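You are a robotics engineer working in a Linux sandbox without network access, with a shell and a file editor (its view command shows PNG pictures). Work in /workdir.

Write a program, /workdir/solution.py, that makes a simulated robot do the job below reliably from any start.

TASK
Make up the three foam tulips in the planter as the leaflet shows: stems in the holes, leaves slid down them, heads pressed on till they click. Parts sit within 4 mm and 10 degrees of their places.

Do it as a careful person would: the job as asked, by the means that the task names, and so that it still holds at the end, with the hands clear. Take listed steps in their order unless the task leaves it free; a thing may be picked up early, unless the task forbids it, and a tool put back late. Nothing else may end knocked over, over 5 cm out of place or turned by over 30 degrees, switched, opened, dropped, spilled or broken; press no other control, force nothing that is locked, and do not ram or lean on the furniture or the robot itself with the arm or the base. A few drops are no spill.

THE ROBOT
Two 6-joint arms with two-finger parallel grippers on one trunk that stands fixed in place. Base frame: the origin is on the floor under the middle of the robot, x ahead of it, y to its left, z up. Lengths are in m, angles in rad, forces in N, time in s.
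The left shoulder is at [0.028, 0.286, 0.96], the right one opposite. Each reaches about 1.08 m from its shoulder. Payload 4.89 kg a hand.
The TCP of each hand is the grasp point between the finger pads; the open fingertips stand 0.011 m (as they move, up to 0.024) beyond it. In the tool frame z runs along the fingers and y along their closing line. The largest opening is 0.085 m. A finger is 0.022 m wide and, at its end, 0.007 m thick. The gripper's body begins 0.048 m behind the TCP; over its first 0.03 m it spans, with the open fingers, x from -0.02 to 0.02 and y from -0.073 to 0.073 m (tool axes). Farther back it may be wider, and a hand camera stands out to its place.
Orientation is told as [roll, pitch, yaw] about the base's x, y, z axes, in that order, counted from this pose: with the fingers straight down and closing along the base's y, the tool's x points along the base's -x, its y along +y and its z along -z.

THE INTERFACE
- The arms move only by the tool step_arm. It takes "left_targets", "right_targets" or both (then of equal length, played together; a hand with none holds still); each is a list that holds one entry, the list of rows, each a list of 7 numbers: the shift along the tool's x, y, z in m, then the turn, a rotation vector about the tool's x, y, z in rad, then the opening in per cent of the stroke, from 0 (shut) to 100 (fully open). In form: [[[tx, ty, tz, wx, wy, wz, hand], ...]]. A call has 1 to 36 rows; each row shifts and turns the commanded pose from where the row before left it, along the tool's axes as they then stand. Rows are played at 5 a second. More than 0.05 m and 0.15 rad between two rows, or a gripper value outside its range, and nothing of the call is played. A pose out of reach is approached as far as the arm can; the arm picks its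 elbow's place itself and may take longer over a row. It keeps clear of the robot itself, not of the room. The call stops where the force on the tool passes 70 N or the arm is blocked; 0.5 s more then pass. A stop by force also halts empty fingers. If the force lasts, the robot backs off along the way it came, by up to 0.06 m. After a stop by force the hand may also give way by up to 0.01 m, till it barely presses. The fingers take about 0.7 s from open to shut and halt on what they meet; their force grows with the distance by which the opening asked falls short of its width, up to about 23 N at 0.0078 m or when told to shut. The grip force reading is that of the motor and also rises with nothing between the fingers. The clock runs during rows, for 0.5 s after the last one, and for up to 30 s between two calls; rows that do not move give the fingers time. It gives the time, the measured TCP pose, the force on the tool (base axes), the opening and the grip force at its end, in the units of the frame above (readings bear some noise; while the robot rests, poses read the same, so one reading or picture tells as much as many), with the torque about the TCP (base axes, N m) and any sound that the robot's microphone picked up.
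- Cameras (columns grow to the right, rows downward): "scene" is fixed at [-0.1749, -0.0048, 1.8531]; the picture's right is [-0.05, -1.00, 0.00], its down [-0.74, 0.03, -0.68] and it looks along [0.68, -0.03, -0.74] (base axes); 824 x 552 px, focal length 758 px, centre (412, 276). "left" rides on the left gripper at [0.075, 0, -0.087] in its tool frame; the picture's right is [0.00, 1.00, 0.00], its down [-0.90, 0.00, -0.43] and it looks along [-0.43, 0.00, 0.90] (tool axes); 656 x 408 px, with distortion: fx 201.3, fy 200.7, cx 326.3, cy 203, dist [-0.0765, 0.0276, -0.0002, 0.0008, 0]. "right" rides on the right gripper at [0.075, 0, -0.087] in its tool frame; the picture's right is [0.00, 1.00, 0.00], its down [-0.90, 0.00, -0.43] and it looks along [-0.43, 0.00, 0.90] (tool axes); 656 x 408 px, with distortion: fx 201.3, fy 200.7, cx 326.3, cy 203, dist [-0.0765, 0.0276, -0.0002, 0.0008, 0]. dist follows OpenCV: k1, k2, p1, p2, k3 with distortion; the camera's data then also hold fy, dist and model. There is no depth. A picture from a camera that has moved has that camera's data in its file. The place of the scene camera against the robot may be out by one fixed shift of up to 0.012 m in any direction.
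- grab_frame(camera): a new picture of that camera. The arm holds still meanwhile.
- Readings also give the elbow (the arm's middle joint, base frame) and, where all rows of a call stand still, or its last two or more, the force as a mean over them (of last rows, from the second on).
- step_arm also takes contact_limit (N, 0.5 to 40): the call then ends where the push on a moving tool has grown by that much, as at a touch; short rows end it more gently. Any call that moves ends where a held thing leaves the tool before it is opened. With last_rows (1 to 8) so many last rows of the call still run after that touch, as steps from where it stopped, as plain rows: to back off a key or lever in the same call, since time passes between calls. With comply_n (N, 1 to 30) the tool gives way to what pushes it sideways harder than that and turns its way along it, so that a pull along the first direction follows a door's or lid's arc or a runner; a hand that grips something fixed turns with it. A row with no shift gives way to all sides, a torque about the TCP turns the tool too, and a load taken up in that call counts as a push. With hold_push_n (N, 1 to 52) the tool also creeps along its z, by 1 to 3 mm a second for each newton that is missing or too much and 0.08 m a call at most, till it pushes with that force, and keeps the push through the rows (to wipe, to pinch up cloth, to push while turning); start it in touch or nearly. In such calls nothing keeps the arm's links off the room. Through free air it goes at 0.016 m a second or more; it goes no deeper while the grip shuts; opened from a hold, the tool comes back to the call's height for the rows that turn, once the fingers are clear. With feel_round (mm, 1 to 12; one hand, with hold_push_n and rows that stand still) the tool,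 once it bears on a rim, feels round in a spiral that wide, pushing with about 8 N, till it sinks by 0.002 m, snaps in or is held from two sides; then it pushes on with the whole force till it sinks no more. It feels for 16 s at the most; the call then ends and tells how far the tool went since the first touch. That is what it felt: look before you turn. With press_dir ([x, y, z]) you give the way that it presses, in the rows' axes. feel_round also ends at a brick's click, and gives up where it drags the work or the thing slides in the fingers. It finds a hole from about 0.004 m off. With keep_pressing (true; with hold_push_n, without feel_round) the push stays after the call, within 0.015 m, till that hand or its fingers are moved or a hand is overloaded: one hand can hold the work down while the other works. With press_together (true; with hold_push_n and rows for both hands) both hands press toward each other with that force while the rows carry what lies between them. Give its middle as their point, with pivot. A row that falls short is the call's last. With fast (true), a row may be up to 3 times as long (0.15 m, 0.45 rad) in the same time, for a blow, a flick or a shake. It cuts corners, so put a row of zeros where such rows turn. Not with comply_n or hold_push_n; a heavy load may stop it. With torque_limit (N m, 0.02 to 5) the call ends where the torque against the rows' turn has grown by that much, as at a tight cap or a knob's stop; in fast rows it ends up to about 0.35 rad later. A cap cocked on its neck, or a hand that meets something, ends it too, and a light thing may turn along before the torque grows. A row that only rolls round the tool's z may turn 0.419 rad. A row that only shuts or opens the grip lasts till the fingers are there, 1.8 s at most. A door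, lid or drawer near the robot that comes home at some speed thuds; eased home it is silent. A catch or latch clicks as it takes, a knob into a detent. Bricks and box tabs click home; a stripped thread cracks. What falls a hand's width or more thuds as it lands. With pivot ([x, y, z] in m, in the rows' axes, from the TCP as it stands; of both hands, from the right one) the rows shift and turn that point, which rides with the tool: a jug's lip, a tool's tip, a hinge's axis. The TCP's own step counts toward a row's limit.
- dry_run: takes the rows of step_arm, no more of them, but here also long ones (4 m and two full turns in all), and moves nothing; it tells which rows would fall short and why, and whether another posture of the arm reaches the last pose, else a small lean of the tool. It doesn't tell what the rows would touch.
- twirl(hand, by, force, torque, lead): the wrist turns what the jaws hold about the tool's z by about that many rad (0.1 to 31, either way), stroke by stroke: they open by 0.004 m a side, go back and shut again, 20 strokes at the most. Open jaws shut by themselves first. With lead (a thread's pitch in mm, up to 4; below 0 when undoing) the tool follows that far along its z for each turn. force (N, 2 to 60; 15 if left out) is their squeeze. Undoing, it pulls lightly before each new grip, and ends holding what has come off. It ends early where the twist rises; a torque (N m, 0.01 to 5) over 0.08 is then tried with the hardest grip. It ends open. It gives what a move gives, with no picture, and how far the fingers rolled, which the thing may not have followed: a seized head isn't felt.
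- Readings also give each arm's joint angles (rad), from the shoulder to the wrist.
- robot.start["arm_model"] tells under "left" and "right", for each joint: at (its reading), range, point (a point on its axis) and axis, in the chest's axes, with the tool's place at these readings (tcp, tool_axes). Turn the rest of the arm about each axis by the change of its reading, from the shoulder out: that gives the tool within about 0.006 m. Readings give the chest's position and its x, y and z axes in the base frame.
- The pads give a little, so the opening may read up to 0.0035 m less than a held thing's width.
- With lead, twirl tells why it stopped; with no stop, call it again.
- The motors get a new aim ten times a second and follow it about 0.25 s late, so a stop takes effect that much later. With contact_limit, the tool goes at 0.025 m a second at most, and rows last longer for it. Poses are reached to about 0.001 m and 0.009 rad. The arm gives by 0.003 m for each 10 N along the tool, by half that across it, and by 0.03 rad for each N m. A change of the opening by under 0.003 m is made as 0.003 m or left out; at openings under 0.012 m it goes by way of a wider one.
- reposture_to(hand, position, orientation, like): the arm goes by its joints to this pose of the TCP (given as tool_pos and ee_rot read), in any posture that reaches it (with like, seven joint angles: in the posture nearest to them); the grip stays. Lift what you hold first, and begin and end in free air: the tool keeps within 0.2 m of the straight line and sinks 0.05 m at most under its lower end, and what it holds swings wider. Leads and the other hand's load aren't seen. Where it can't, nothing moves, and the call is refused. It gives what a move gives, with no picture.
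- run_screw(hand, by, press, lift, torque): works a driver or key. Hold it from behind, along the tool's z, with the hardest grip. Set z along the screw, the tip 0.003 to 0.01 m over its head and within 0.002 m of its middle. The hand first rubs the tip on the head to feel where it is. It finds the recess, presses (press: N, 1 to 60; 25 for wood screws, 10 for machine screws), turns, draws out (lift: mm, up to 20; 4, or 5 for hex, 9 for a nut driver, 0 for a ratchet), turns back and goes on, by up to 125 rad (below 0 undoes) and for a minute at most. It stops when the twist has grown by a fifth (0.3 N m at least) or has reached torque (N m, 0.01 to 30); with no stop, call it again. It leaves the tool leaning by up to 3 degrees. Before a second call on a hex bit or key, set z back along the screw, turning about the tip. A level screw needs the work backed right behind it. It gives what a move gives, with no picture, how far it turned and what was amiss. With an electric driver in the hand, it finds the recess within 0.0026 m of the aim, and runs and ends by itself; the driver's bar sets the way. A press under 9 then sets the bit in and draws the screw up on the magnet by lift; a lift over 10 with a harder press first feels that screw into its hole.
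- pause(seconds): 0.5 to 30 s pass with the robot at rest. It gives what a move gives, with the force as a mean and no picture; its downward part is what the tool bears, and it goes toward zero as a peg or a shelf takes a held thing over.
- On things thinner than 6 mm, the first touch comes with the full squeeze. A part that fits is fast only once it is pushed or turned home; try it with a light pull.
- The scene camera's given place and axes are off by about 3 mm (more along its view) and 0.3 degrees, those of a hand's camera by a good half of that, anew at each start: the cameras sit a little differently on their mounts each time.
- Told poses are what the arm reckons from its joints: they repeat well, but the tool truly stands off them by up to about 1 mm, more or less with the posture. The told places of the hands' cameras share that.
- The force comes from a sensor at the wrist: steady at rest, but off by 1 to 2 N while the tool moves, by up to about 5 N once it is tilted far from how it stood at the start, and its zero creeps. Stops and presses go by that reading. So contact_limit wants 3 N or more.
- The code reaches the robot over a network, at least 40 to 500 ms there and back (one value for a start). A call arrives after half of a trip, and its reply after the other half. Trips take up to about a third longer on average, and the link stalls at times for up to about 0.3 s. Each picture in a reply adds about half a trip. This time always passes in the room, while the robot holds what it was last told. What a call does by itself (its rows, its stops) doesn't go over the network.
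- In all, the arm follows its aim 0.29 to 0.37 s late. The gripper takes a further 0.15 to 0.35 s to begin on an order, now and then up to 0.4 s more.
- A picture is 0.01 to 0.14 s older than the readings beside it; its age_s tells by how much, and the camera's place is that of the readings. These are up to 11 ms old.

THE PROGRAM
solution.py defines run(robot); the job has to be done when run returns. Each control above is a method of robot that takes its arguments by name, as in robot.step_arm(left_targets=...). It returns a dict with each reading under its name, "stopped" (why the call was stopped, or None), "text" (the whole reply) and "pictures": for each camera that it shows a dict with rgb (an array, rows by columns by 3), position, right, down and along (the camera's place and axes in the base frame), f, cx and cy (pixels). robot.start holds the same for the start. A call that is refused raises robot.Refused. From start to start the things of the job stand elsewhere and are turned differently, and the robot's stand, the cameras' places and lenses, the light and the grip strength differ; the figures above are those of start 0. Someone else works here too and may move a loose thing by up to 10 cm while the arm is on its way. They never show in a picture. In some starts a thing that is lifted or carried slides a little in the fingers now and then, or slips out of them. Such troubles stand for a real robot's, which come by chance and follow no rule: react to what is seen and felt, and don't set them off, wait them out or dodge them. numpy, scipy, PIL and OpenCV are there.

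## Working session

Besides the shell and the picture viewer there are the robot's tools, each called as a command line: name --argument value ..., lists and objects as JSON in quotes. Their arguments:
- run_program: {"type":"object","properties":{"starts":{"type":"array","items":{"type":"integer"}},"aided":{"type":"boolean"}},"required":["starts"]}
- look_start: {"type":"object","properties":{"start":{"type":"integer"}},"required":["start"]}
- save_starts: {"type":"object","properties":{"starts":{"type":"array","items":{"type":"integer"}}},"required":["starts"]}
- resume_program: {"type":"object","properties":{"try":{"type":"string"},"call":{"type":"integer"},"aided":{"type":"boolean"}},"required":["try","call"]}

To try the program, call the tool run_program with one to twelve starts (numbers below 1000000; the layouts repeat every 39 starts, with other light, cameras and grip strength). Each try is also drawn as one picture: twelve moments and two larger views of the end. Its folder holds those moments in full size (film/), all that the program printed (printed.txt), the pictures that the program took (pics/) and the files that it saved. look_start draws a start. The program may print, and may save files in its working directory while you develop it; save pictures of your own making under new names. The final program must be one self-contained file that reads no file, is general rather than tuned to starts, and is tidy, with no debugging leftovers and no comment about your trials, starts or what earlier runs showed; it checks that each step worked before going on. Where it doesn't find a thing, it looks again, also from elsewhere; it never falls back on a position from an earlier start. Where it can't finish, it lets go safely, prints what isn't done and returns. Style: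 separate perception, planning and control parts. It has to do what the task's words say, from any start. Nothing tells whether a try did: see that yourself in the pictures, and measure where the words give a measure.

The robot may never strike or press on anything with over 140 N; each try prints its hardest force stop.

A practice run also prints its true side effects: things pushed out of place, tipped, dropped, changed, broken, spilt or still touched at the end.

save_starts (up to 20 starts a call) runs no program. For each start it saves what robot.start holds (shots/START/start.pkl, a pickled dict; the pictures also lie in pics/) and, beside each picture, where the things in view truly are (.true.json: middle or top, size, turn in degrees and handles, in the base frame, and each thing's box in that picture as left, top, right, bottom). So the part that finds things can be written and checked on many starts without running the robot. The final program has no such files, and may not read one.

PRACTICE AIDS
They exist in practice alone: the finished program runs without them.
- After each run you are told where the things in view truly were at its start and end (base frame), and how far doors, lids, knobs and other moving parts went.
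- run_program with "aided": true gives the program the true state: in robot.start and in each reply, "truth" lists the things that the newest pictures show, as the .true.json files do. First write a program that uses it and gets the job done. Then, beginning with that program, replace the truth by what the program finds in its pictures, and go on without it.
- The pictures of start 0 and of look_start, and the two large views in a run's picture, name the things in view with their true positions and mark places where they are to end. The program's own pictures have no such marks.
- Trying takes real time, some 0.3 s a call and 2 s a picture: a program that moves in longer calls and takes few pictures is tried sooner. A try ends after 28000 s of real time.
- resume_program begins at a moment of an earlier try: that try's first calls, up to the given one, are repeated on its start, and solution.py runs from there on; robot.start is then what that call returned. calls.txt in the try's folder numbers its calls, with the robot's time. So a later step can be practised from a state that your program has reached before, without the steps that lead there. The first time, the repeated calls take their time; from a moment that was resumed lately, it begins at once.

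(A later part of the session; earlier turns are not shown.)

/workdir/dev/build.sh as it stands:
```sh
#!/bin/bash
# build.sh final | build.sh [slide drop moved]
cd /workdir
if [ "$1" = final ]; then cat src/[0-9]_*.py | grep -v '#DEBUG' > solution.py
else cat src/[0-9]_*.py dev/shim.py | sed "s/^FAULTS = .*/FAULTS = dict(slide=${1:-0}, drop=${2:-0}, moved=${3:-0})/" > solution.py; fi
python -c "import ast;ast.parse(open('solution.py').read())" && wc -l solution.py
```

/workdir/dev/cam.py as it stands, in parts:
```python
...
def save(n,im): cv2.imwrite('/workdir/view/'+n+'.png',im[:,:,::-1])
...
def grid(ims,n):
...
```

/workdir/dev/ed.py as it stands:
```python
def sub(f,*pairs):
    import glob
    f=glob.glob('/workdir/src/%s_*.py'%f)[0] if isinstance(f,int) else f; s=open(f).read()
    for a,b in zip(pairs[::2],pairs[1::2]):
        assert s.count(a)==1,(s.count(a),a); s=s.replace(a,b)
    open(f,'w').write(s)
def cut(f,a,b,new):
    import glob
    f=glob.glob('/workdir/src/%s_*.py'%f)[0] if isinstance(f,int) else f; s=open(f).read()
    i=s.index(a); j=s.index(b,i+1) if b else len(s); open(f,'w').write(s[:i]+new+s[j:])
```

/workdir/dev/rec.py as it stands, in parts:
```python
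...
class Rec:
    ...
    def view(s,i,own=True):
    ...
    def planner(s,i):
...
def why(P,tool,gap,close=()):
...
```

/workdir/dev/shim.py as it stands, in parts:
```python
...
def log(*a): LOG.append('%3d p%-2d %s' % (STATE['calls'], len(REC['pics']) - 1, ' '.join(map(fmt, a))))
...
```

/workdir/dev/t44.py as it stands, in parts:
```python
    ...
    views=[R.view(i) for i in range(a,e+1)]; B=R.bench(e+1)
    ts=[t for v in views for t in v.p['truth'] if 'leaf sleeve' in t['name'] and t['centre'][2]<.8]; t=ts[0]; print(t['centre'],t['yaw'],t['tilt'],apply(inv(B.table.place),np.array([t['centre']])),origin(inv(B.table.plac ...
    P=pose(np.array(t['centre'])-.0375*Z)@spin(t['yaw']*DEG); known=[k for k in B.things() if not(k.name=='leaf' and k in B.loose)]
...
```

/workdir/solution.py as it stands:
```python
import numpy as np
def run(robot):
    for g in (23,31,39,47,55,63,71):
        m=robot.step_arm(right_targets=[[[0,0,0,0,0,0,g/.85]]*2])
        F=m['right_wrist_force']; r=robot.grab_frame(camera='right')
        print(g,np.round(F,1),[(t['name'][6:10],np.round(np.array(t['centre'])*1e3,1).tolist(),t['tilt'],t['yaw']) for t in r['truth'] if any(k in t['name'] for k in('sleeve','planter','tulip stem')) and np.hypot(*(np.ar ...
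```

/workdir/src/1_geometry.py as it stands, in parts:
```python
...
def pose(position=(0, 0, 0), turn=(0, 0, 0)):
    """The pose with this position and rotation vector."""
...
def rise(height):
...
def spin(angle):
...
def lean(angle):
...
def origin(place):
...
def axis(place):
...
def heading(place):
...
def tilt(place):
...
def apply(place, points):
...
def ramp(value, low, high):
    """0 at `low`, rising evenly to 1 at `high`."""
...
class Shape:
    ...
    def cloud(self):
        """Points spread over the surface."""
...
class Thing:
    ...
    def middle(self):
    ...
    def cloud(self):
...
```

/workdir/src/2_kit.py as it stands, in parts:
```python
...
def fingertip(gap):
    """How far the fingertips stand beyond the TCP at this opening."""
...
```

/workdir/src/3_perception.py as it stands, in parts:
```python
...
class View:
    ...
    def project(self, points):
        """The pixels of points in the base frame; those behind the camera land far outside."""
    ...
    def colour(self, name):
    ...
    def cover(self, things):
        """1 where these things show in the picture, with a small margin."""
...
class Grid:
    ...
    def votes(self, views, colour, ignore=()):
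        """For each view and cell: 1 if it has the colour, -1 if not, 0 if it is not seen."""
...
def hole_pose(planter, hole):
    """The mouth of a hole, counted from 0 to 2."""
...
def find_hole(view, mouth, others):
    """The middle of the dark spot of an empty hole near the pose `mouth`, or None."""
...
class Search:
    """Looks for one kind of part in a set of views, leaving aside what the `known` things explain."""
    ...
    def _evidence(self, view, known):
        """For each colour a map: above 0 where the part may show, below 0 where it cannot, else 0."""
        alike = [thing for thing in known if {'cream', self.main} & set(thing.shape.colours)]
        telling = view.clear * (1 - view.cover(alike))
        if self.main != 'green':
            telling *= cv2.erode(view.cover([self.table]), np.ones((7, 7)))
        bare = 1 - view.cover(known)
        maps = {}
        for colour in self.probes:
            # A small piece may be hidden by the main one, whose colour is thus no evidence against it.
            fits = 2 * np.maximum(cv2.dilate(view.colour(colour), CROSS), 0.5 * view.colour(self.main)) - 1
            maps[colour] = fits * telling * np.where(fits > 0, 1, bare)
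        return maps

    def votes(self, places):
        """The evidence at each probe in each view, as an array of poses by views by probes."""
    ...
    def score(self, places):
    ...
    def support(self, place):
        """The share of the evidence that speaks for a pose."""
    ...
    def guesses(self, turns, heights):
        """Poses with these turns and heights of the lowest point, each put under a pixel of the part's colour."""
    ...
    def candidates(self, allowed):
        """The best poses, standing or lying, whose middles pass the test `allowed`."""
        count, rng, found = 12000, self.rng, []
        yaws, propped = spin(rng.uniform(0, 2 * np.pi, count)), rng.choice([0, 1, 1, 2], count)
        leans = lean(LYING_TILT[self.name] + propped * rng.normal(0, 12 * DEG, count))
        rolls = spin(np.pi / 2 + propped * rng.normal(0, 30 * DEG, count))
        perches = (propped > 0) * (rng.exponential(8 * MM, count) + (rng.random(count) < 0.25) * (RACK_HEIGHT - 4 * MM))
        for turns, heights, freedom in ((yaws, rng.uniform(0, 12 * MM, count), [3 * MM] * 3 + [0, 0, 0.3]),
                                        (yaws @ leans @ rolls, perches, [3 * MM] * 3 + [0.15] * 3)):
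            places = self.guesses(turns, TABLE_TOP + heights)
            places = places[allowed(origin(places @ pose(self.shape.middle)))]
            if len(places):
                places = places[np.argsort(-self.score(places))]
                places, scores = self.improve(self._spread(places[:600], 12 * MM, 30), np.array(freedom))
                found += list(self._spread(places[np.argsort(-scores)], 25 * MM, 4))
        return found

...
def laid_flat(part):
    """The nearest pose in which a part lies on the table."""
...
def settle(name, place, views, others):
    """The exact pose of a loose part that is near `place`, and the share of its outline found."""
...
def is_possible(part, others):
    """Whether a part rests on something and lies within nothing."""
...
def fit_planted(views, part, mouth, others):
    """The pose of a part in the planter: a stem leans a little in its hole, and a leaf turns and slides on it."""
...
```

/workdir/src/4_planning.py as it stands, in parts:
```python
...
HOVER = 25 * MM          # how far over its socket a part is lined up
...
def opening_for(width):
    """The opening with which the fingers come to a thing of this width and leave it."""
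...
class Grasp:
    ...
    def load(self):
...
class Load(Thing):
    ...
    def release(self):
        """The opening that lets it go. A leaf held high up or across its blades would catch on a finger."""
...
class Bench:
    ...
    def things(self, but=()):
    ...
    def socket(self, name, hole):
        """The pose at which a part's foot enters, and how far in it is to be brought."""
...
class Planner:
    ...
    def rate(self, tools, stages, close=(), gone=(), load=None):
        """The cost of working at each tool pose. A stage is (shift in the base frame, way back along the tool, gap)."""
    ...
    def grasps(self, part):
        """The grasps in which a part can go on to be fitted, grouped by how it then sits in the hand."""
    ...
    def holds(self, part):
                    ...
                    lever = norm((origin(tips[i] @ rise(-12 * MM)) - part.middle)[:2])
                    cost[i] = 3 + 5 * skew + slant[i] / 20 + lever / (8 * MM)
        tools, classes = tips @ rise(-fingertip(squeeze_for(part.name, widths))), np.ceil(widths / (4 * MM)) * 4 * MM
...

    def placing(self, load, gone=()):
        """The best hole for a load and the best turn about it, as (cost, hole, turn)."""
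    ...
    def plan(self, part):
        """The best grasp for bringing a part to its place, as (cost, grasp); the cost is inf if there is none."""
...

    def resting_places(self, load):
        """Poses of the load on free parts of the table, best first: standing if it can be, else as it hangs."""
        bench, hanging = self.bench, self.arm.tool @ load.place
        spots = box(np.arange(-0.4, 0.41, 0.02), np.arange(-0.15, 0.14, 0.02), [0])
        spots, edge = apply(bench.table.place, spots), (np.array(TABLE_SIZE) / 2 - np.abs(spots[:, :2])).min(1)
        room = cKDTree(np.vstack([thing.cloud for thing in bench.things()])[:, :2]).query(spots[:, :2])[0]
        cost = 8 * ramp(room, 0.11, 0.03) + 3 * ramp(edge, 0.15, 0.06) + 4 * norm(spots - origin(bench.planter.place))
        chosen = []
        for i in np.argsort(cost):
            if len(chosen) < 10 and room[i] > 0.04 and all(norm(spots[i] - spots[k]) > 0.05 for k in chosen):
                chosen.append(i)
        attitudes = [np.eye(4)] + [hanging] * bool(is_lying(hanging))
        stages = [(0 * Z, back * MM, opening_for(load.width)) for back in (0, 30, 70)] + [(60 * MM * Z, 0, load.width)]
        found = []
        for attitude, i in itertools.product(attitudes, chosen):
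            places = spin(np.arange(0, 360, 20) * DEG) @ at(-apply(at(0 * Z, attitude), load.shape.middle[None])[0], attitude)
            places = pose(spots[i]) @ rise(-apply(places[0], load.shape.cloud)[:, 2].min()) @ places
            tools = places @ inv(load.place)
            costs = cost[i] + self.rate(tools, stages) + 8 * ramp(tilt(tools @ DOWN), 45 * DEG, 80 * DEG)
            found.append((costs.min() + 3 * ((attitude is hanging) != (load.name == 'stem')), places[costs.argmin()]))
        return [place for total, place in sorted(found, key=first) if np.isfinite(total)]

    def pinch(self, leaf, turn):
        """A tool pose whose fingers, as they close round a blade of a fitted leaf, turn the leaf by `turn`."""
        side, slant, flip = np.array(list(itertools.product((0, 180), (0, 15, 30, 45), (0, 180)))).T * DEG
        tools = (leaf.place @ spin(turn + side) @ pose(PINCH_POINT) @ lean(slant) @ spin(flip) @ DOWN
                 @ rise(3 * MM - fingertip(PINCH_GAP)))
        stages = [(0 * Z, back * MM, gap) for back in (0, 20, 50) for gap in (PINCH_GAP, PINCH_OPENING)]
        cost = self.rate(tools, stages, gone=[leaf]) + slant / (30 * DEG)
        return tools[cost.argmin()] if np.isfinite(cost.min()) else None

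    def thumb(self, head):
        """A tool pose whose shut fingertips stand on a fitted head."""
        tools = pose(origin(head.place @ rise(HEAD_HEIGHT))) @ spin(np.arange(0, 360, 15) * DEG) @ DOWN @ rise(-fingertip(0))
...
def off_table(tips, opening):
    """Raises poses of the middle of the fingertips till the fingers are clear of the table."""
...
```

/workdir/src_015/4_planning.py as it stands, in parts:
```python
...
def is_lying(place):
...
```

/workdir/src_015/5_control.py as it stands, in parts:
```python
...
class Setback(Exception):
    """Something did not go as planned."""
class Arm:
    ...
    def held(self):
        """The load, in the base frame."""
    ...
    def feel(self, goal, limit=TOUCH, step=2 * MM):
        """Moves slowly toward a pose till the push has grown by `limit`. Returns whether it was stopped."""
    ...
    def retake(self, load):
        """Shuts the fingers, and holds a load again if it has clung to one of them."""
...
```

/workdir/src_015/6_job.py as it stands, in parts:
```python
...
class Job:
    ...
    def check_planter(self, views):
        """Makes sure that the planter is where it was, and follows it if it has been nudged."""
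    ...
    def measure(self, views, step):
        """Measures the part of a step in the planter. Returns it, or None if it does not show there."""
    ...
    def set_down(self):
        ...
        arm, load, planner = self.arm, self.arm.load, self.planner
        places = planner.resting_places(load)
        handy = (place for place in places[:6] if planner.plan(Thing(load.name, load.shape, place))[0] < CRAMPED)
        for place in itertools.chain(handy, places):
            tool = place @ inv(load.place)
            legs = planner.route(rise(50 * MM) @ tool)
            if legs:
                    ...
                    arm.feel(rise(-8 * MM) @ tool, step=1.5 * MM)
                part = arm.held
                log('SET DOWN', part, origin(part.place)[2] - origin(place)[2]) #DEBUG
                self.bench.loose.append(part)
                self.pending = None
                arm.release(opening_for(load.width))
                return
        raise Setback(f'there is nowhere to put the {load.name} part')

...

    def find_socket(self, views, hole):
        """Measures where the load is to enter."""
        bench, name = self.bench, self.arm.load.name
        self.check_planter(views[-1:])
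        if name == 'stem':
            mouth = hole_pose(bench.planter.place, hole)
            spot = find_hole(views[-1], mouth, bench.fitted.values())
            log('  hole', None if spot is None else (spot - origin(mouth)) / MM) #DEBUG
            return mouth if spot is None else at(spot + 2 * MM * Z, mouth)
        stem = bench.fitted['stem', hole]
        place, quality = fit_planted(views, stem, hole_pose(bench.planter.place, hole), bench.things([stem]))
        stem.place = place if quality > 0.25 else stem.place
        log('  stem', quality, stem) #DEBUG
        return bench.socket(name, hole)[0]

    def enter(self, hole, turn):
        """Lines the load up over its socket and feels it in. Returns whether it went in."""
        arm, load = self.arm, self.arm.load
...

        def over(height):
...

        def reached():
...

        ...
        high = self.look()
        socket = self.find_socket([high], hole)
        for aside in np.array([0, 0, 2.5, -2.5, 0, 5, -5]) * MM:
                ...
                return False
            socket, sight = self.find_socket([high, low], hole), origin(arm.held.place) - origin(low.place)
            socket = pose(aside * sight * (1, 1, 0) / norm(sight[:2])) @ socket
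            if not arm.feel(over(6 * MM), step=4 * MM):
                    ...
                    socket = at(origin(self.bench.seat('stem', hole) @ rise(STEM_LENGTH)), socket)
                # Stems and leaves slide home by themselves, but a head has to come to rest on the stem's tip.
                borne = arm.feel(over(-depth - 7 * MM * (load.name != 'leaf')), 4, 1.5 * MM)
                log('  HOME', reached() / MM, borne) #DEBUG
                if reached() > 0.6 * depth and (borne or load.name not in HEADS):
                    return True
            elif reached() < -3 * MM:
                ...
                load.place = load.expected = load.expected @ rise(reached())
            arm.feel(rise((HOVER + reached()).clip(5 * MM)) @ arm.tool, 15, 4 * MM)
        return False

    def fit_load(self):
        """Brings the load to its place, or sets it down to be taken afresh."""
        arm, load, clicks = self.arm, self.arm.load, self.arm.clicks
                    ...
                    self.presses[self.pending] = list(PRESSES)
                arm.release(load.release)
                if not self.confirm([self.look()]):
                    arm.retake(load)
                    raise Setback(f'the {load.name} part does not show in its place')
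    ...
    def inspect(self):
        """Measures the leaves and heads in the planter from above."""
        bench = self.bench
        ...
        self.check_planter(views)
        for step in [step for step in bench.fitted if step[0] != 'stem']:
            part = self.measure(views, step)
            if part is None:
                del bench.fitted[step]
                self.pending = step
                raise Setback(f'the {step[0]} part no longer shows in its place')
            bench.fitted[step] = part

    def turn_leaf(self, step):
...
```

```bash
cd /workdir/dev && python - <<'E'
from ed import *
cut(6,"    def find_socket(","    def enter(",'''    def find_socket(self, views, hole):
        """Measures where the load is to enter. Returns that pose, and whether the socket itself was seen."""
        bench, name = self.bench, self.arm.load.name
        if tilt(self.arm.tool @ DOWN) < 35 * DEG:
            self.check_planter(views[-1:])
        mouth = hole_pose(bench.planter.place, hole)
        if name == 'stem':
            spots = [spot for view in views for spot in [find_hole(view, mouth, bench.fitted.values())] if spot is not None]
            log('  hole', *[(spot - origin(mouth)) / MM for spot in spots]) #DEBUG
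            return at(spots[-1] + 2 * MM * Z, mouth) if spots else mouth, bool(spots)
        stem = bench.fitted['stem', hole]
        place, quality = fit_planted(views, stem, mouth, bench.things([stem]))
        stem.place = place if quality > 0.25 else stem.place
        log('  stem', quality, stem) #DEBUG
        return bench.socket(name, hole)[0], quality > 0.25

''')
sub(6,"socket = self.find_socket([high], hole)","socket, _ = self.find_socket([high], hole)",
"""            socket, sight = self.find_socket([high, low], hole), origin(arm.held.place) - origin(low.place)
""","""            socket, seen = self.find_socket([high, low], hole)
            sight = origin(arm.held.place) - origin(low.place)
""",
"""                # Stems and leaves slide home by themselves, but a head has to come to rest on the stem's tip.
                borne = arm.feel(over(-depth - 7 * MM * (load.name != 'leaf')), 4, 1.5 * MM)
""","""                # A leaf slides home by itself. A stem has to meet the hole's floor, and a head the stem's tip.
                borne = arm.feel(over(-depth - 9 * MM * (load.name != 'leaf')), 4, 1.5 * MM)
""",
"""                if reached() > 0.6 * depth and (borne or load.name not in HEADS):
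""","""                passed = load.name in HEADS and reached() > depth + 2.5 * MM
                if reached() > 0.6 * depth and (borne or load.name == 'leaf') and not passed:
""",
"""            arm.feel(rise((HOVER + reached()).clip(5 * MM)) @ arm.tool, 15, 4 * MM)
        return False
""","""            arm.feel(rise((HOVER + reached()).clip(5 * MM)) @ arm.tool, 15, 4 * MM)
            if not seen and load.name != 'stem':
                break
        return False
""",
'''"""Measures the leaves and heads in the planter from above."""''','''"""Measures the parts in the planter from above."""''',
"""        for step in [step for step in bench.fitted if step[0] != 'stem']:
            part = self.measure(views, step)
            if part is None:
                del bench.fitted[step]
                self.pending = step
                raise Setback(f'the {step[0]} part no longer shows in its place')
            bench.fitted[step] = part
""","""        for step in list(bench.fitted):
            part = self.measure(views, step)
            if part:
                bench.fitted[step] = part
            elif step[0] != 'stem':
                del bench.fitted[step]
                self.pending = step
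                raise Setback(f'the {step[0]} part no longer shows in its place')
""")
cut(4,"    def resting_places(","    def pinch(",'''    def resting_places(self, load):
        """Poses of the load on free parts of the table, best first. A stem is laid down, other parts rather stood up."""
        bench, hanging = self.bench, self.arm.tool @ load.place
        crowd = cKDTree(np.vstack([thing.cloud for thing in bench.things()])[:, :2])
        spots = apply(bench.table.place, box(np.arange(-0.4, 0.41, 0.02), np.arange(-0.15, 0.14, 0.02), [0]))

        def crowding(clouds):
            local = apply(inv(bench.table.place), clouds)[..., :2]
            edge, room = (np.array(TABLE_SIZE) / 2 - np.abs(local)).min((1, 2)), crowd.query(clouds[..., :2])[0].min(1)
            return (8 * ramp(room, 0.09, 0.01) + 3 * ramp(edge, 0.13, 0.04) + np.where(np.minimum(room, edge) > 0.02, 0, np.inf)
                    + 4 * norm(clouds.mean(1) - origin(bench.planter.place)))

        chosen = []
        for spot in spots[np.argsort(crowding(spots[:, None]))]:
            if len(chosen) < 10 and all(norm(spot - other) > 0.05 for other in chosen):
                chosen.append(spot)
        if load.name == 'stem':
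            attitudes = [(lean(side * angle * DEG), extra) for side in (1, -1) for angle, extra in ((90, 0), (55, 3))]
        else:
            attitudes = [(np.eye(4), 0)] + [(hanging, 3)] * bool(is_lying(hanging))
        stages = [(0 * Z, back * MM, load.release) for back in (0, 30, 70)] + [(60 * MM * Z, 0, load.width)]
        found = []
        for (attitude, extra), spot in itertools.product(attitudes, chosen):
            places = spin(np.arange(0, 360, 20) * DEG) @ at(0 * Z, attitude) @ pose(-load.shape.middle)
            places = pose(spot) @ rise(-apply(places[0], load.shape.cloud)[:, 2].min()) @ places
            tools = places @ inv(load.place)
            if tilt(tools[0] @ DOWN) < 85 * DEG:
                costs = (extra + crowding(apply(places, load.shape.cloud[::5])) + self.rate(tools, stages)
                         + 8 * ramp(tilt(tools @ DOWN), 45 * DEG, 80 * DEG))
                found.append((costs.min(), places[costs.argmin()]))
        return [place for total, place in sorted(found, key=first) if np.isfinite(total)]

''')
sub(6,"""                arm.release(opening_for(load.width))
                return
        raise Setback(f'there is nowhere""","""                arm.release(load.release)
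                return
        raise Setback(f'there is nowhere""")
E
grep -n "opening_for\|\.release" ../src/4_planning.py ../src/6_job.py | cut -c1-170
```

```text
../src/4_planning.py:21:def opening_for(width):
../src/4_planning.py:65:        return 70 * MM if catches else opening_for(self.width)
../src/4_planning.py:246:        opening = opening_for(width)
../src/4_planning.py:262:        tips = off_table(frame @ rise(height) @ spin(turn) @ lean(-slant) @ DOWN @ rise(inset), opening_for(width))
../src/4_planning.py:308:            stages = ([(0 * Z, back * MM, load.release) for back in (0, 20, 50)]
../src/4_planning.py:327:        return self.route(grasp.standoff, gap=opening_for(grasp.width)) is not None
../src/4_planning.py:349:        stages = [(0 * Z, back * MM, load.release) for back in (0, 30, 70)] + [(60 * MM * Z, 0, load.width)]
../src/6_job.py:203:        arm.grip(opening_for(grasp.width))
../src/6_job.py:219:            arm.release(opening_for(grasp.width))
../src/6_job.py:260:                arm.release(load.release)
../src/6_job.py:352:                arm.release(load.release)
../src/6_job.py:404:            arm.release(PINCH_OPENING)
../src/6_job.py:503:                arm.release(STROKE)
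```

```bash
cd /workdir/dev && python - <<'E'
from ed import *
sub(4,"        return 70 * MM if catches else opening_for(self.width)\n","        return max(opening_for(self.width), 70 * MM if catches else 0)\n",
"cost[i] = 3 + 5 * skew + slant[i] / 20 + lever / (8 * MM)","cost[i] = 3 + 3 * is_lying(part.place) + 5 * skew + slant[i] / 20 + lever / (8 * MM)")
sub(6,"""                arm.release(load.release)
                return
        raise Setback(f'there is nowhere""","""                arm.release(load.release)
                if load.name == 'leaf':
                    arm.retake(load)
                return
        raise Setback(f'there is nowhere""")
E
sed -i "s/and t\['centre'\]\[2\]<.8\]/and abs(wrap(t['yaw']-heading(B.planter.place)\/DEG-64,180))>12]/" t44.py; cat >> t44.py <<'E'
v=views[6]; px=v.project(origin(B.planter.place)+.056*Z).astype(int); sl=np.s_[max(px[1]-70,0):px[1]+70,px[0]-110:px[0]+110]
ims=[cv2.resize(v.rgb[sl].astype(np.uint8),None,fx=2,fy=2)]+[cv2.resize(np.repeat((v.colour(c)[sl]*255).astype(np.uint8)[...,None],3,2),None,fx=2,fy=2) for c in('soil','green','yellow','pink','white')]
C.save('b',C.grid(ims,3))
E
python t44.py
```

```text
Traceback (most recent call last):
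  File "/workdir/dev/t44.py", line 6, in <module>
    ts=[t for v in views for t in v.p['truth'] if 'leaf sleeve' in t['name'] and abs(wrap(t['yaw']-heading(B.planter.place)/DEG-64,180))>12]; t=ts[0]; print(t['centre'],t['yaw'],t['tilt'],apply(inv(B.table.place),np.array([t['centre']])),origin(inv(B.table.place)@B.planter.place),origin(inv(B.table.place)@B.leaflet.place))
                                                                                                                                                ~~^^^
IndexError: list index out of range
```

View /workdir/view/b.png

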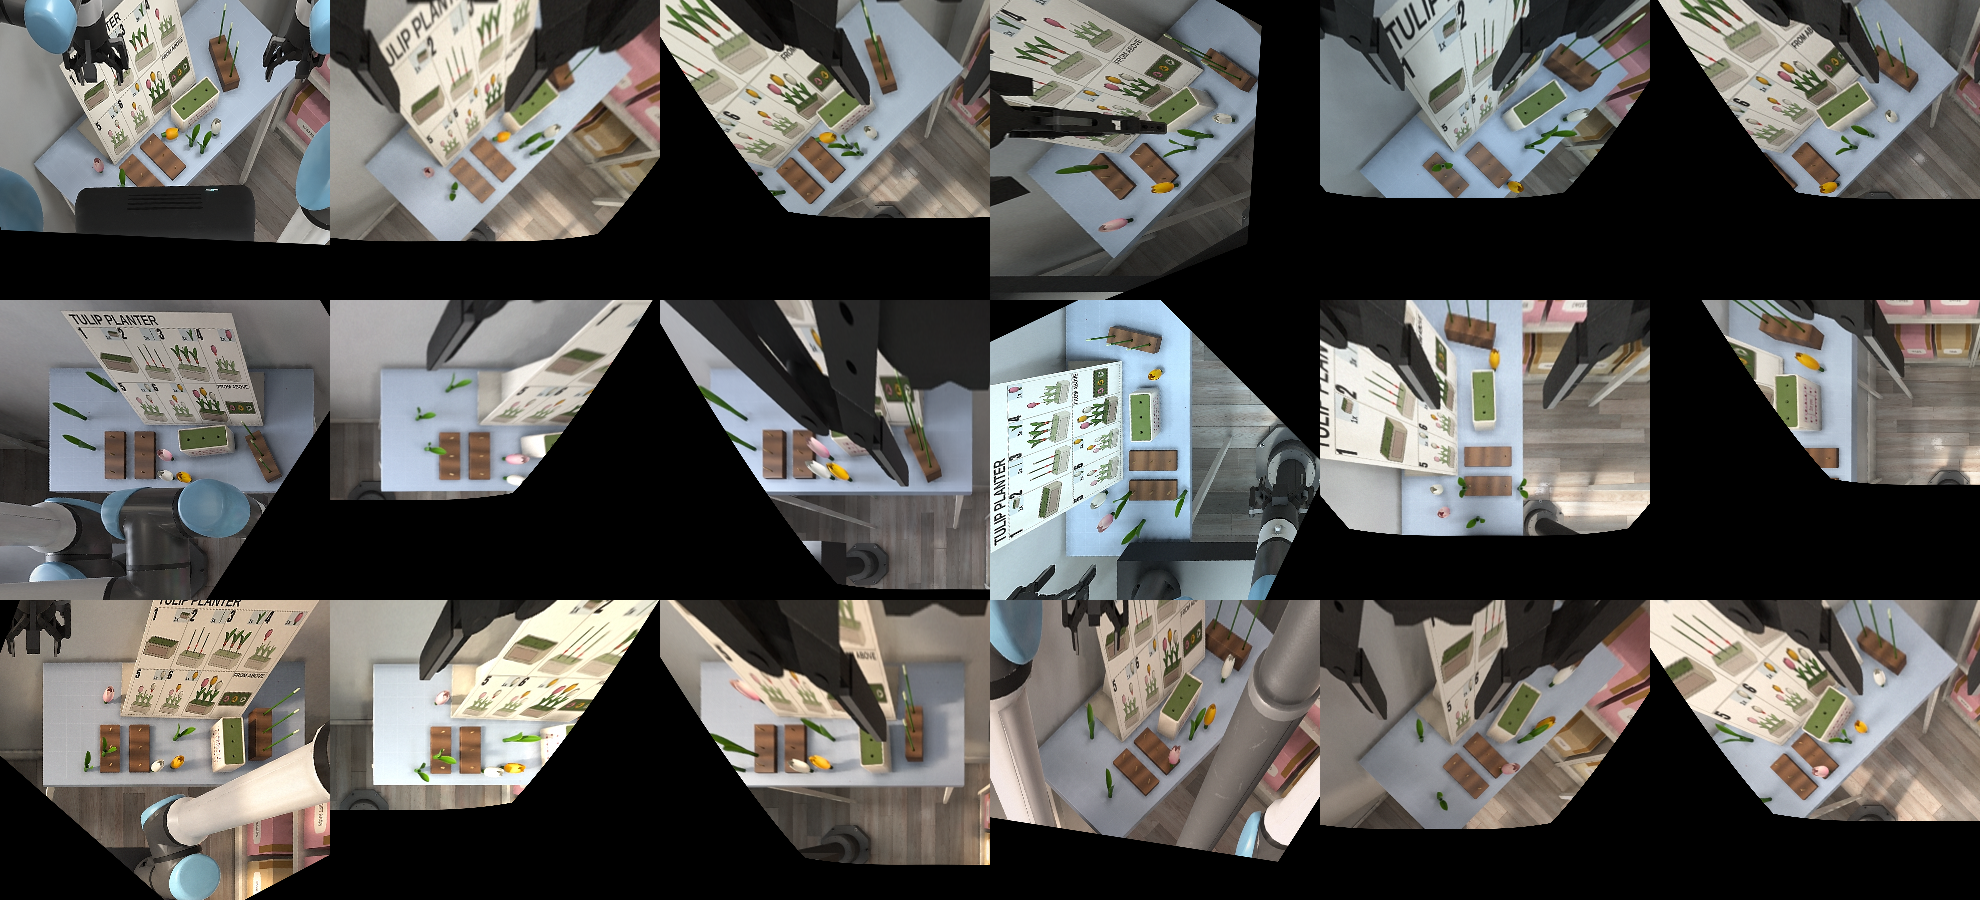

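```bash
cd /workdir/dev && python - <<'E'
from rec import *
R=Rec('015_start26')
for i in (41,45,51,66,84,86,90,99,108,110,111,112,113,117):
    p=R.pics[i]; B=R.bench(i)
    print(i,[(np.round(apply(inv(B.planter.place),np.array([t['centre']]))[0]*1e3).tolist(),t['yaw'],t['tilt']) for t in p['truth'] if 'leaf sleeve' in t['name']], len(B.fitted))
print(heading(B.planter.place)/DEG, origin(inv(B.table.place)@B.planter.place), origin(inv(B.table.place)@B.leaflet.place), heading(inv(B.table.place)@B.planter.place)/DEG)
E
```

```text
41 [([349.0, -118.0, 37.0], 25.0, 0), ([406.0, 174.0, 274.0], 14.0, 22), ([-0.0, 1.0, 93.0], 12.0, 0)] 4
45 [([350.0, -119.0, 37.0], 25.0, 0), ([-8.0, 37.0, 174.0], -61.0, 17), ([-0.0, -0.0, 93.0], 12.0, 0)] 4
51 [([316.0, -118.0, 9.0], 21.0, 87), ([381.0, 134.0, 279.0], 71.0, 48), ([-0.0, -0.0, 93.0], 12.0, 0)] 4
66 [([407.0, -67.0, 9.0], 44.0, 87), ([-21.0, 10.0, 93.0], 12.0, 0), ([-0.0, -0.0, 93.0], 14.0, 0)] 4
84 [([-50.0, 0.0, 93.0], -164.0, 0), ([-21.0, 10.0, 93.0], 12.0, 0), ([0.0, -0.0, 93.0], 14.0, 0)] 5
86 [([-50.0, 0.0, 93.0], -164.0, 0), ([-21.0, 10.0, 93.0], 12.0, 0), ([0.0, -0.0, 93.0], 14.0, 0)] 5
90 [([-50.0, 0.0, 93.0], -164.0, 0), ([-21.0, 10.0, 93.0], 12.0, 0), ([-0.0, 0.0, 93.0], 14.0, 0)] 5
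99 [([-50.0, 1.0, 93.0], -164.0, 0), ([-21.0, 10.0, 93.0], 12.0, 0), ([-0.0, 0.0, 93.0], 14.0, 0)] 5
108 [([-50.0, 0.0, 93.0], -164.0, 0), ([-21.0, 10.0, 93.0], 12.0, 0), ([-0.0, -0.0, 93.0], 14.0, 0)] 5
110 [([-50.0, 0.0, 93.0], -164.0, 0), ([-21.0, 10.0, 93.0], 12.0, 0), ([-0.0, -0.0, 93.0], 14.0, 0)] 5
111 [([-50.0, 0.0, 93.0], -164.0, 0), ([-21.0, 10.0, 93.0], 12.0, 0), ([-0.0, -0.0, 93.0], 14.0, 0)] 5
112 [([-50.0, 0.0, 93.0], -164.0, 0), ([-21.0, 10.0, 93.0], 12.0, 0), ([-0.0, -0.0, 93.0], 14.0, 0)] 5
113 [([-50.0, 0.0, 93.0], -164.0, 0), ([-21.0, 10.0, 93.0], 12.0, 0), ([-0.0, -0.0, 93.0], 14.0, 0)] 5
117 [([-50.0, 1.0, 93.0], -164.0, 0), ([-21.0, 10.0, 93.0], 12.0, 0), ([-0.0, 0.0, 93.0], 14.0, 0)] 5
127.42313040007355 [ 0.07 -0.03  0.  ] [0.03 0.03 0.  ] 172.42313040007357
```

```bash
cd /workdir && diff <(cat src_015/*.py) <(cat src/*.py) | grep -c '^[<>]' && dev/build.sh && cd dev && cat > t44.py <<'E'
from rec import *
from t20 import crop
R=Rec('015_start26'); ims=[]
for a,e in ((82,90),(91,99)):
    views=[R.view(i) for i in range(a,e+1)]; B=R.bench(e+1)
    P=B.planter.place@pose([-.021,.010,.056]); P=at(origin(P),spin(12*DEG)); known=[k for k in B.things() if not(k.name=='leaf' and k in B.loose)]
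    S=Search('leaf',views,known,B.table); p,q=settle('leaf',P,views,known); print(' score',S.votes(P[None]).mean(2),'support',S.support(p),'q',q,is_possible(Thing('leaf',PARTS['leaf'],p),known))
    cs=S.candidates(B.on_table); print('  ',[(round(float(S.score(x[None])[0]),2),round(float(S.support(x)),2),int(tilt(x)/DEG),int(norm(origin(x)-origin(P))*1e3)) for x in cs])
v=views[7]; px=v.project(origin(B.planter.place)+.056*Z).astype(int); sl=np.s_[max(px[1]-80,0):px[1]+80,px[0]-100:px[0]+100]
ims=[cv2.resize(v.rgb[sl].astype(np.uint8),None,fx=2,fy=2)]+[cv2.resize(np.repeat((v.colour(c)[sl]*255).astype(np.uint8)[...,None],3,2),None,fx=2,fy=2) for c in('soil','green','yellow','pink','white')]
C.save('b',C.grid(ims,3))
E
python t44.py
```

```text
147
2115 solution.py
 score [[0.   0.   0.   0.   0.   0.03 0.08 0.1  0.09]] support 0.67666245 q 0.6850563800382339 True
   [(0.19, 0.57, 0, 31), (0.15, 0.51, 0, 51), (0.14, 0.5, 0, 51), (0.0, 0.01, 0, 67), (0.69, 0.77, 25, 31), (0.44, 0.74, 155, 66), (0.39, 0.71, 50, 41), (0.31, 0.69, 82, 69)]
 score [[0.   0.   0.   0.   0.01 0.02 0.07 0.07 0.08]] support 0.6808052 q 0.6805505548698695 True
   [(0.16, 0.52, 0, 39), (0.13, 0.49, 0, 39), (0.06, 0.34, 0, 63), (0.04, 0.26, 0, 54), (0.55, 0.67, 49, 34), (0.46, 0.71, 83, 56), (0.45, 0.71, 44, 46), (0.44, 0.7, 149, 65)]
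```

View /workdir/view/b.png

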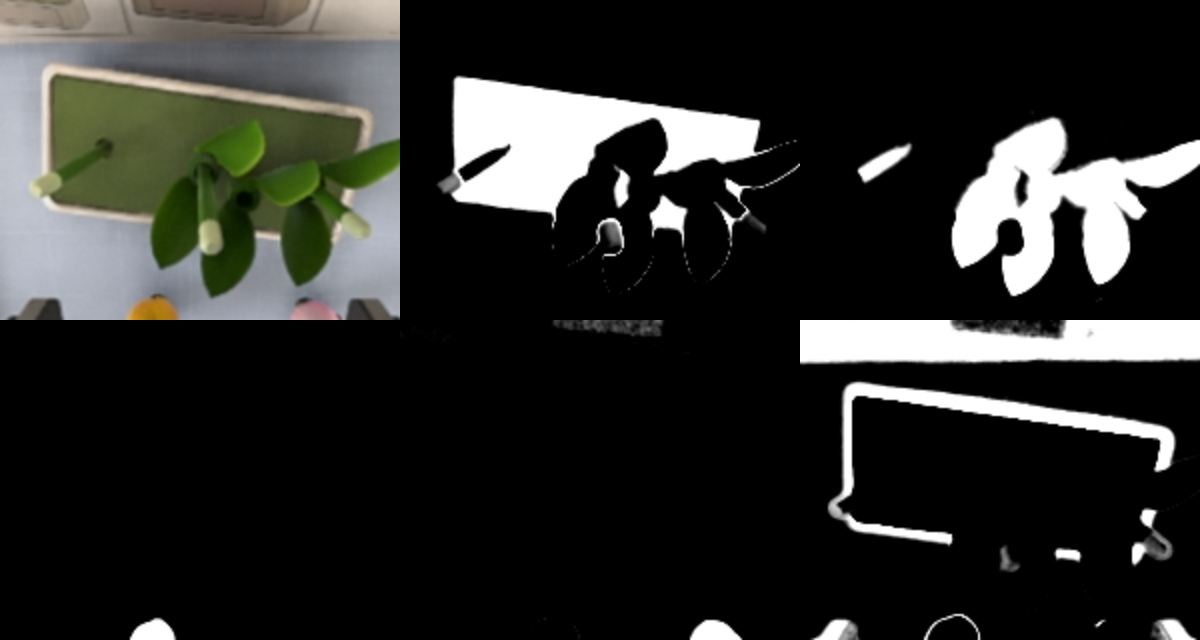

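```bash
cd /workdir/dev && python - <<'E'
from ed import *
sub(3,"""        alike = [thing for thing in known if {'cream', self.main} & set(thing.shape.colours)]
        telling = view.clear * (1 - view.cover(alike))
""","""        soil = view.cover([Thing('soil', SOIL, thing.place) for thing in known if thing.shape is PLANTER])
        soil = cv2.erode(soil, np.ones((7, 7)))

        def beside(things):
            return (1 - view.cover(things) * (1 - soil)) * (1 - view.cover([t for t in things if t.name in PARTS]))

        telling = view.clear * beside([thing for thing in known if {'cream', self.main} & set(thing.shape.colours)])
""","""        bare = 1 - view.cover(known)
        maps = {}
""","""        bare, maps = beside(known), {}
""",
"""        perches = (propped > 0) * (rng.exponential(8 * MM, count) + (rng.random(count) < 0.25) * (RACK_HEIGHT - 4 * MM))
        for turns, heights, freedom in ((yaws, rng.uniform(0, 12 * MM, count), [3 * MM] * 3 + [0, 0, 0.3]),
                                        (yaws @ leans @ rolls, perches, [3 * MM] * 3 + [0.15] * 3)):
            places = self.guesses(turns, TABLE_TOP + heights)
""","""        floors = TABLE_TOP + rng.choice([0] * 5 + [RACK_HEIGHT - 5 * MM, SOIL_HEIGHT - 3 * MM], count)
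        for turns, lifts, freedom in ((yaws, rng.uniform(0, 12 * MM, count), [3 * MM] * 3 + [0, 0, 0.3]),
                                      (yaws @ leans @ rolls, propped * rng.exponential(6 * MM, count),
                                       [3 * MM] * 3 + [0.15] * 3)):
            places = self.guesses(turns, floors + lifts)
""","count, rng, found = 12000, self.rng, []","count, rng, found = 15000, self.rng, []")
E
python t44.py; (python t43.py '015_*' yellow,pink,white,leaf,stem > /tmp/a15.txt 2>&1 &) ; timeout 540 python t43.py '014_*' yellow,pink,white,leaf,stem > /tmp/a14.txt; grep -c . /tmp/a14.txt; sed 's/ [ypwls]\([0-9]\)\/\1\b//g' /tmp/a14.txt
```

```text
 score [[0.02 0.16 0.66 0.51 0.   0.67 0.29 0.71 0.24]] support 0.9543992 q 0.6850563800382339 True
   [(3.57, 0.95, 0, 4), (1.09, 0.67, 0, 46), (3.48, 0.94, 5, 8), (2.5, 0.8, 170, 46), (2.37, 0.79, 60, 29), (2.28, 0.81, 145, 61)]
 score [[0.16 0.37 0.74 0.21 0.04 0.69 0.25 0.69 0.23]] support 0.95280313 q 0.6805505548698695 True
   [(3.82, 0.95, 0, 4), (1.04, 0.67, 0, 49), (3.52, 0.95, 1, 4), (2.67, 0.86, 139, 67), (2.19, 0.84, 111, 48), (1.97, 0.84, 153, 79)]
12
014_start100 p11 | p33(e0.3 t90/90) | p44(e2.1 t90/90) | p55(e3.2 t90/90) | p66(e3.1 t90/90)
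014_start101 p11
014_start78 p11(e1.7 t97/98) | p42(e2.2 t101/98) | p78(e2.4 t99/97) | p97
014_start88 p11(e4.3 t0/0)!! | p62(e0.6 t97/98)
014_start89 p11
014_start90 p11
014_start91 p11 | p63
014_start93 p11 | p47
014_start94 p11 | p60(e2.2 t87/84)
014_start95 p11
014_start96 p11 | p47
014_start97 p11 | p47
```

```bash
cd /workdir/dev && sleep 200; sed 's/ [ypwls]\([0-9]\)\/\1\b//g' /tmp/a15.txt; python t39.py 2>&1 | grep -v slant | sed 's/np.float64//g' | cut -c1-200; cat > t46.py <<'E'
from rec import *
for d,i in (('015_start30',13),('015_start33',34),('015_start26',57),('015_start26',119),('015_start25',59),('015_start33',45)):
    R=Rec(d); P=R.planner(i); p=R.pics[i]; n,pl,w=p['load']; g=Grasp(0,Thing(n,PARTS[n],p['tool']@pl),p['tool'],w); L=g.load; P.arm.load=L
    t=time.time(); pls=P.resting_places(L); t1=time.time()-t; P.arm.load=None
    print(d,i,n,len(pls),'%.1fs'%t1,[(int(tilt(x)/DEG),int(tilt(x@inv(L.place)@DOWN)/DEG),round(float(P.plan(Thing(n,PARTS[n],laid_flat(Thing(n,PARTS[n],x)) if n=='stem' else x))[0]),1)) for x in pls[:6]],'%.1fs'%(time.time()-t))
E
python t46.py
```

```text
015_start101 p11 | p40 l2/3!! | p50 l2/3!! | p69 l0/1!! | p78 l0/1!!
015_start25 p11 | p56(e1.5 t97/98)(e1.8 t97/97) | p79(e1.7 t91/97) | p105(e2.6 t100/97)
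015_start26 p11 | p45 l1/2!! | p55 l1/2!!(e1.9 t87/87) | p66(e2.1 t87/87) | p76(e0.8 t87/87)
015_start27 p11
015_start28 p11
015_start30 p11 | p22(e1.1 t90/90) | p47(e3.1 t90/90) | p56(e2.5 t90/90) | p67(e1.7 t90/90)
015_start31 p11
015_start32 p11
015_start33 p11 | p22(e1.3 t90/90) | p43(e1.2 t97/98)(e1.1 t84/85) | p68(e1.1 t97/98)(e0.8 t90/90)
015_start34 p11 | p63
015_start35 p11 | p22(e0.6 t90/90) | p43(e0.6 t90/90)
015_start36 p11 | p54(e1.8 t97/98) | p65(e2.3 t97/97) | p76(e1.8 t97/97)
015_start30 37 [[-0.39 -0.06  0.  ]] dir 100.0 planter [ 0.17 -0.1   0.  ]
   grasps []
015_start30 57 [[-0.38 -0.13  0.  ]] dir 100.0 planter [ 0.17 -0.1   0.  ]
   grasps [((6.2), 80, (2.2), True), ((6.7), 80, (4.1), True)]
015_start30 68 [[-0.38 -0.13  0.  ]] dir 100.0 planter [ 0.17 -0.1   0.  ]
   grasps []
015_start30 87 [[-0.31 -0.12  0.  ]] dir 102.0 planter [ 0.17 -0.1   0.  ]
   grasps []
015_start30 98 [[-0.38 -0.13  0.  ]] dir 102.0 planter [ 0.17 -0.1   0.  ]
   grasps []
015_start33 33 [[ 0.21 -0.07  0.  ]] dir -39.0 planter [ 0.03 -0.05  0.  ]
   grasps []
015_start33 69 [[ 0.02 -0.14  0.  ]] dir 132.0 planter [ 0.03 -0.05  0.  ]
   grasps []
014_start100 34 [[ 0.12 -0.08  0.  ]] dir -122.0 planter [ 0.01 -0.05 -0.  ]
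   grasps [((11.2), 80, (3.0), True)]
015_start30 13 stem 12 0.8s [(55, 55, 6.2), (55, 54, 6.2), (55, 54, 6.8), (55, 54, 6.8), (55, 55, 6.8), (55, 55, 6.2)] 3.9s
015_start33 34 stem 12 0.8s [(55, 35, inf), (89, 0, inf), (55, 35, inf), (89, 0, 9.4), (55, 35, inf), (55, 35, 8.7)] 1.6s
015_start26 57 leaf 8 0.5s [(87, 39, 4.7), (87, 39, 7.5), (87, 39, 6.2), (87, 39, 7.8), (87, 39, 7.4), (87, 39, 4.8)] 3.2s
015_start26 119 leaf 10 0.5s [(0, 40, 3.7), (0, 40, 2.1), (0, 40, 3.5), (0, 40, 2.2), (0, 40, 2.2), (0, 40, 2.2)] 3.7s
015_start25 59 pink 3 0.2s [(0, 60, 2.1), (0, 60, 0.0), (0, 60, 0.0)] 1.4s
015_start33 45 stem 10 0.6s [(55, 5, 8.5), (55, 5, 6.4), (55, 5, 6.5), (55, 5, 6.5), (89, 40, 6.6), (89, 40, 7.4)] 2.8s
```

```bash
cd /workdir/dev && python - <<'E'
from ed import *
cut(4,"    def resting_places(","    def pinch(",'''    def crowding(self, clouds):
        """The cost of leaving each cloud of points on the table: it should be free, inward and near the planter."""
        bench = self.bench
        room = cKDTree(np.vstack([thing.cloud for thing in bench.things()])[:, :2]).query(clouds[..., :2])[0].min(1)
        edge = (np.array(TABLE_SIZE) / 2 - np.abs(apply(inv(bench.table.place), clouds)[..., :2])).min((1, 2))
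        cost = 8 * ramp(room, 0.09, 0.01) + 3 * ramp(edge, 0.13, 0.04) + 4 * norm(clouds.mean(1) - origin(bench.planter.place))
        return np.where(np.minimum(room, edge) > 20 * MM, cost, np.inf)

    def resting_places(self, load):
        """Ways to leave the load on the table, best first, as (tool pose, pose in which the part comes to rest).

        A stem is laid down, or leant over so that it falls the right way. Other parts are rather stood up.
        """
        spots = apply(self.bench.table.place, box(np.arange(-0.4, 0.41, 0.02), np.arange(-0.15, 0.14, 0.02), [0]))
        chosen, hanging = [], self.arm.tool @ load.place
        for spot in spots[np.argsort(self.crowding(spots[:, None]))]:
            if len(chosen) < 10 and all(norm(spot - other) > 0.05 for other in chosen):
                chosen.append(spot)
        if load.name == 'stem':
            ways = [(lean(side * 90 * DEG), -side * short * DEG, short / 8) for side in (1, -1) for short in (0, 35)]
        else:
            ways = [(np.eye(4), 0, 0)] + [(at(0 * Z, hanging), 0, 3)] * bool(is_lying(hanging))
        stages = [(0 * Z, back * MM, load.release) for back in (0, 30, 70)] + [(60 * MM * Z, 0, load.width)]
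        found = []
        for (attitude, short, extra), spot in itertools.product(ways, chosen):
            rests = spin(np.arange(0, 360, 20) * DEG) @ attitude @ pose(-load.shape.middle)
            rests = pose(spot) @ rise(-apply(rests[0], load.shape.cloud)[:, 2].min()) @ rests
            tools = rests @ lean(short) @ inv(load.place)
            slant = tilt(tools[0] @ DOWN)
            if slant < 85 * DEG:
                costs = self.crowding(apply(rests, load.shape.cloud[::5])) + self.rate(tools, stages)
                best = costs.argmin()
                found.append((costs[best] + extra + 8 * ramp(slant, 45 * DEG, 80 * DEG), tools[best], rests[best]))
        return [(tool, rest) for cost, tool, rest in sorted(found, key=first) if np.isfinite(cost)]

''')
sub(6,"""        places = planner.resting_places(load)
        handy = (place for place in places[:6] if planner.plan(Thing(load.name, load.shape, place))[0] < CRAMPED)
        for place in itertools.chain(handy, places):
            tool = place @ inv(load.place)
""","""        ways = planner.resting_places(load)
        handy = (way for way in ways[:6] if planner.plan(Thing(load.name, load.shape, way[1]))[0] < CRAMPED)
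        for tool, rest in itertools.chain(handy, ways):
""","""                part = arm.held
                log('SET DOWN', part, origin(part.place)[2] - origin(place)[2]) #DEBUG
                self.bench.loose.append(part)
""","""                log('SET DOWN', arm.held, origin(arm.tool)[2] - origin(tool)[2]) #DEBUG
                self.bench.loose.append(arm.held)
""")
E
sed -i 's/\[(int(tilt(x)\/DEG).*for x in pls\[:6\]\]/[(int(tilt(T@L.place)\/DEG),int(tilt(T@DOWN)\/DEG),round(float(P.plan(Thing(n,PARTS[n],x))[0]),1)) for T,x in pls[:6]]/' t46.py; python t46.py; cd ..; dev/build.sh
```

```text
015_start30 13 stem 9 1.0s [(54, 54, 6.8), (54, 54, 6.8), (54, 55, 6.8), (54, 55, 6.8), (54, 55, 6.2), (54, 54, 6.2)] 4.3s
015_start33 34 stem 12 0.7s [(89, 0, inf), (54, 35, inf), (89, 0, 9.4), (54, 35, inf), (54, 35, inf), (54, 35, inf)] 1.0s
015_start26 57 leaf 8 0.4s [(87, 39, 4.7), (87, 39, 7.5), (87, 39, 6.2), (87, 39, 7.8), (87, 39, 7.4), (87, 39, 4.8)] 3.0s
015_start26 119 leaf 10 0.5s [(0, 40, 3.7), (0, 40, 2.1), (0, 40, 3.5), (0, 40, 2.2), (0, 40, 2.2), (0, 40, 2.2)] 3.7s
015_start25 59 pink 3 0.3s [(0, 60, 2.1), (0, 60, 0.0), (0, 60, 0.0)] 1.5s
015_start33 45 stem 8 0.7s [(54, 5, 8.5), (54, 5, 6.5), (89, 40, 6.6), (89, 40, 7.4), (89, 40, 7.9), (89, 40, inf)] 2.1s
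2121 solution.py
```

```bash
cd /workdir/dev && cat > t47.py <<'E'
from rec import *
R=Rec('015_start33'); i=34; P=R.planner(i); p=R.pics[i]; n,pl,w=p['load']; L=Grasp(0,Thing(n,PARTS[n],p['tool']@pl),p['tool'],w).load; P.arm.load=L
ways=P.resting_places(L); P.arm.load=None; B=P.bench; Ti=inv(B.table.place)
print([(t.name,np.round(apply(Ti,t.middle[None])[0][:2]*1e3).tolist()) for t in B.things()])
for T,x in ways[:6]:
    part=Thing(n,PARTS[n],x); gs=P.grasps(part)
    print(np.round(apply(Ti,part.middle[None])[0]*1e3),'dir',np.degrees(np.arctan2(*(axis(x)@B.table.place[:3,:3])[1::-1])).round(),[(round(float(g.cost),1),int(tilt(g.load.place@DOWN)/DEG+.5),round(float(P.placing(g.load,[part])[0]),1)) for g in gs])
    frame=x@spin(np.arctan2(-x[2,1],-x[2,0]))
    if not gs:
      for slant in (60,70,80):
        tips=off_table((frame@rise(.116)@lean(-slant*DEG)@DOWN@rise(9*MM))[None],opening_for(.006))[0]; tool=tips@rise(-fingertip(0)); print('    ',slant,why(P,tool,.024,[part]),why(P,tool@rise(-.07),.024,[part])['all'])
E
python t47.py | sed 's/np.float64//g'
```

```text
[('leaflet', [45.0, 122.0]), ('planter', [29.0, -49.0]), ('rack', [306.0, -88.0]), ('board', [-228.0, -87.0]), ('board', [-126.0, -87.0]), ('yellow', [219.0, -92.0]), ('pink', [-366.0, -147.0]), ('white', [150.0, -125.0]), ('leaf', [-254.0, 97.0]), ('leaf', [24.0, -160.0]), ('leaf', [-326.0, 22.0]), ('stem', [-22.0, -49.0]), ('stem', [79.0, -49.0])]
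[-340.  -70.    3.] dir -75.0 [(16.0, 80, inf)]
[-380.  130.    3.] dir 45.0 []
     60 {'strain': inf, 'all': -147.3, 'floor': 1.1, 'leaflet_arm': -45, 'board_arm': -11, 'leaf_arm': 2, 'trunk': 143} -517.4
     70 {'strain': inf, 'all': -84.3, 'floor': 1.1, 'leaflet_arm': -35, 'trunk': 139} -101.2
     80 {'strain': 2.8, 'all': -75.1, 'floor': 1.1, 'trunk': 178} -80.2
[-400.  -50.    3.] dir -95.0 [(8.5, 80, inf), (9.2, 70, 0.2), (9.2, 80, 3.6), (15.8, 70, 0.2)]
[400.  10.   3.] dir 105.0 []
     60 {'strain': inf, 'all': -543.5, 'floor': 1.1, 'trunk': 47} -275.6
     70 {'strain': inf, 'all': -486.0, 'floor': 1.1, 'trunk': 122} -517.4
     80 {'strain': inf, 'all': -189.3, 'floor': 1.1, 'rack_arm': -54, 'yellow_arm': -48, 'white_arm': 11, 'trunk': 233} -361.4
[400.  70.   3.] dir 85.0 []
     60 {'strain': inf, 'all': -100.8, 'floor': 1.1, 'leaf_arm': 8, 'trunk': 215} -135.7
     70 {'strain': inf, 'all': -145.9, 'floor': 1.1, 'trunk': 200} -149.8
     80 {'strain': inf, 'all': -531.4, 'floor': 1.1, 'trunk': 77} -236.8
[380. 130.   3.] dir 85.0 []
     60 {'strain': inf, 'all': -160.8, 'floor': 1.1, 'leaf_arm': 16, 'trunk': 215} -195.7
     70 {'strain': inf, 'all': -162.8, 'floor': 1.1, 'trunk': 174} -146.2
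     80 {'strain': inf, 'all': -242.1, 'floor': 1.1, 'trunk': 179} -107.8
```

```bash
cd /workdir/dev && python - <<'E'
from ed import *
sub(4,"""                costs = self.crowding(apply(rests, load.shape.cloud[::5])) + self.rate(tools, stages)
""","""                # A lying part is best taken up again if its top points toward the robot.
                costs = 3 * axis(rests) @ self.bench.table.place[:3, 1] + 3 * is_lying(rests)
                costs += self.crowding(apply(rests, load.shape.cloud[::5])) + self.rate(tools, stages)
""")
E
python t46.py; cd ..; dev/build.sh
```

```text
015_start30 13 stem 9 1.0s [(54, 54, 6.8), (54, 55, 6.8), (54, 55, 6.2), (54, 55, 6.3), (54, 54, 6.2), (54, 54, 6.3)] 4.2s
015_start33 34 stem 12 0.8s [(89, 0, inf), (89, 0, 9.4), (54, 35, inf), (54, 35, inf), (54, 35, inf), (54, 35, inf)] 1.2s
015_start26 57 leaf 8 0.5s [(87, 39, 4.7), (87, 39, inf), (87, 39, 6.1), (87, 39, 4.3), (87, 39, 4.1), (87, 39, inf)] 2.4s
015_start26 119 leaf 10 0.5s [(0, 40, 3.7), (0, 40, 2.1), (0, 40, 3.5), (0, 40, 2.2), (0, 40, 2.2), (0, 40, 2.2)] 3.8s
015_start25 59 pink 3 0.3s [(0, 60, 2.1), (0, 60, 0.0), (0, 60, 0.0)] 1.4s
015_start33 45 stem 8 0.7s [(54, 5, 8.5), (54, 5, 6.6), (89, 40, 7.4), (89, 40, 7.9), (89, 40, 6.6), (89, 40, inf)] 2.0s
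2123 solution.py
```

```bash
cd /workdir/dev && python - <<'E'
from ed import *
sub(4,"self.bench.table.place[:3, 1] + 3 * is_lying(rests)\n","self.bench.table.place[:3, 1]\n","[(at(0 * Z, hanging), 0, 3)]","[(at(0 * Z, hanging), 0, 6)]")
sub(6,"""        handy = (way for way in ways[:6] if planner.plan(Thing(load.name, load.shape, way[1]))[0] < CRAMPED)
        for tool, rest in itertools.chain(handy, ways):
""","""        ways[:8] = sorted(ways[:8], key=lambda way: max(planner.plan(Thing(load.name, load.shape, way[1]))[0], CRAMPED))
        for tool, _ in ways:
""")
E
cd ..; dev/build.sh
```

```text
2123 solution.py
```

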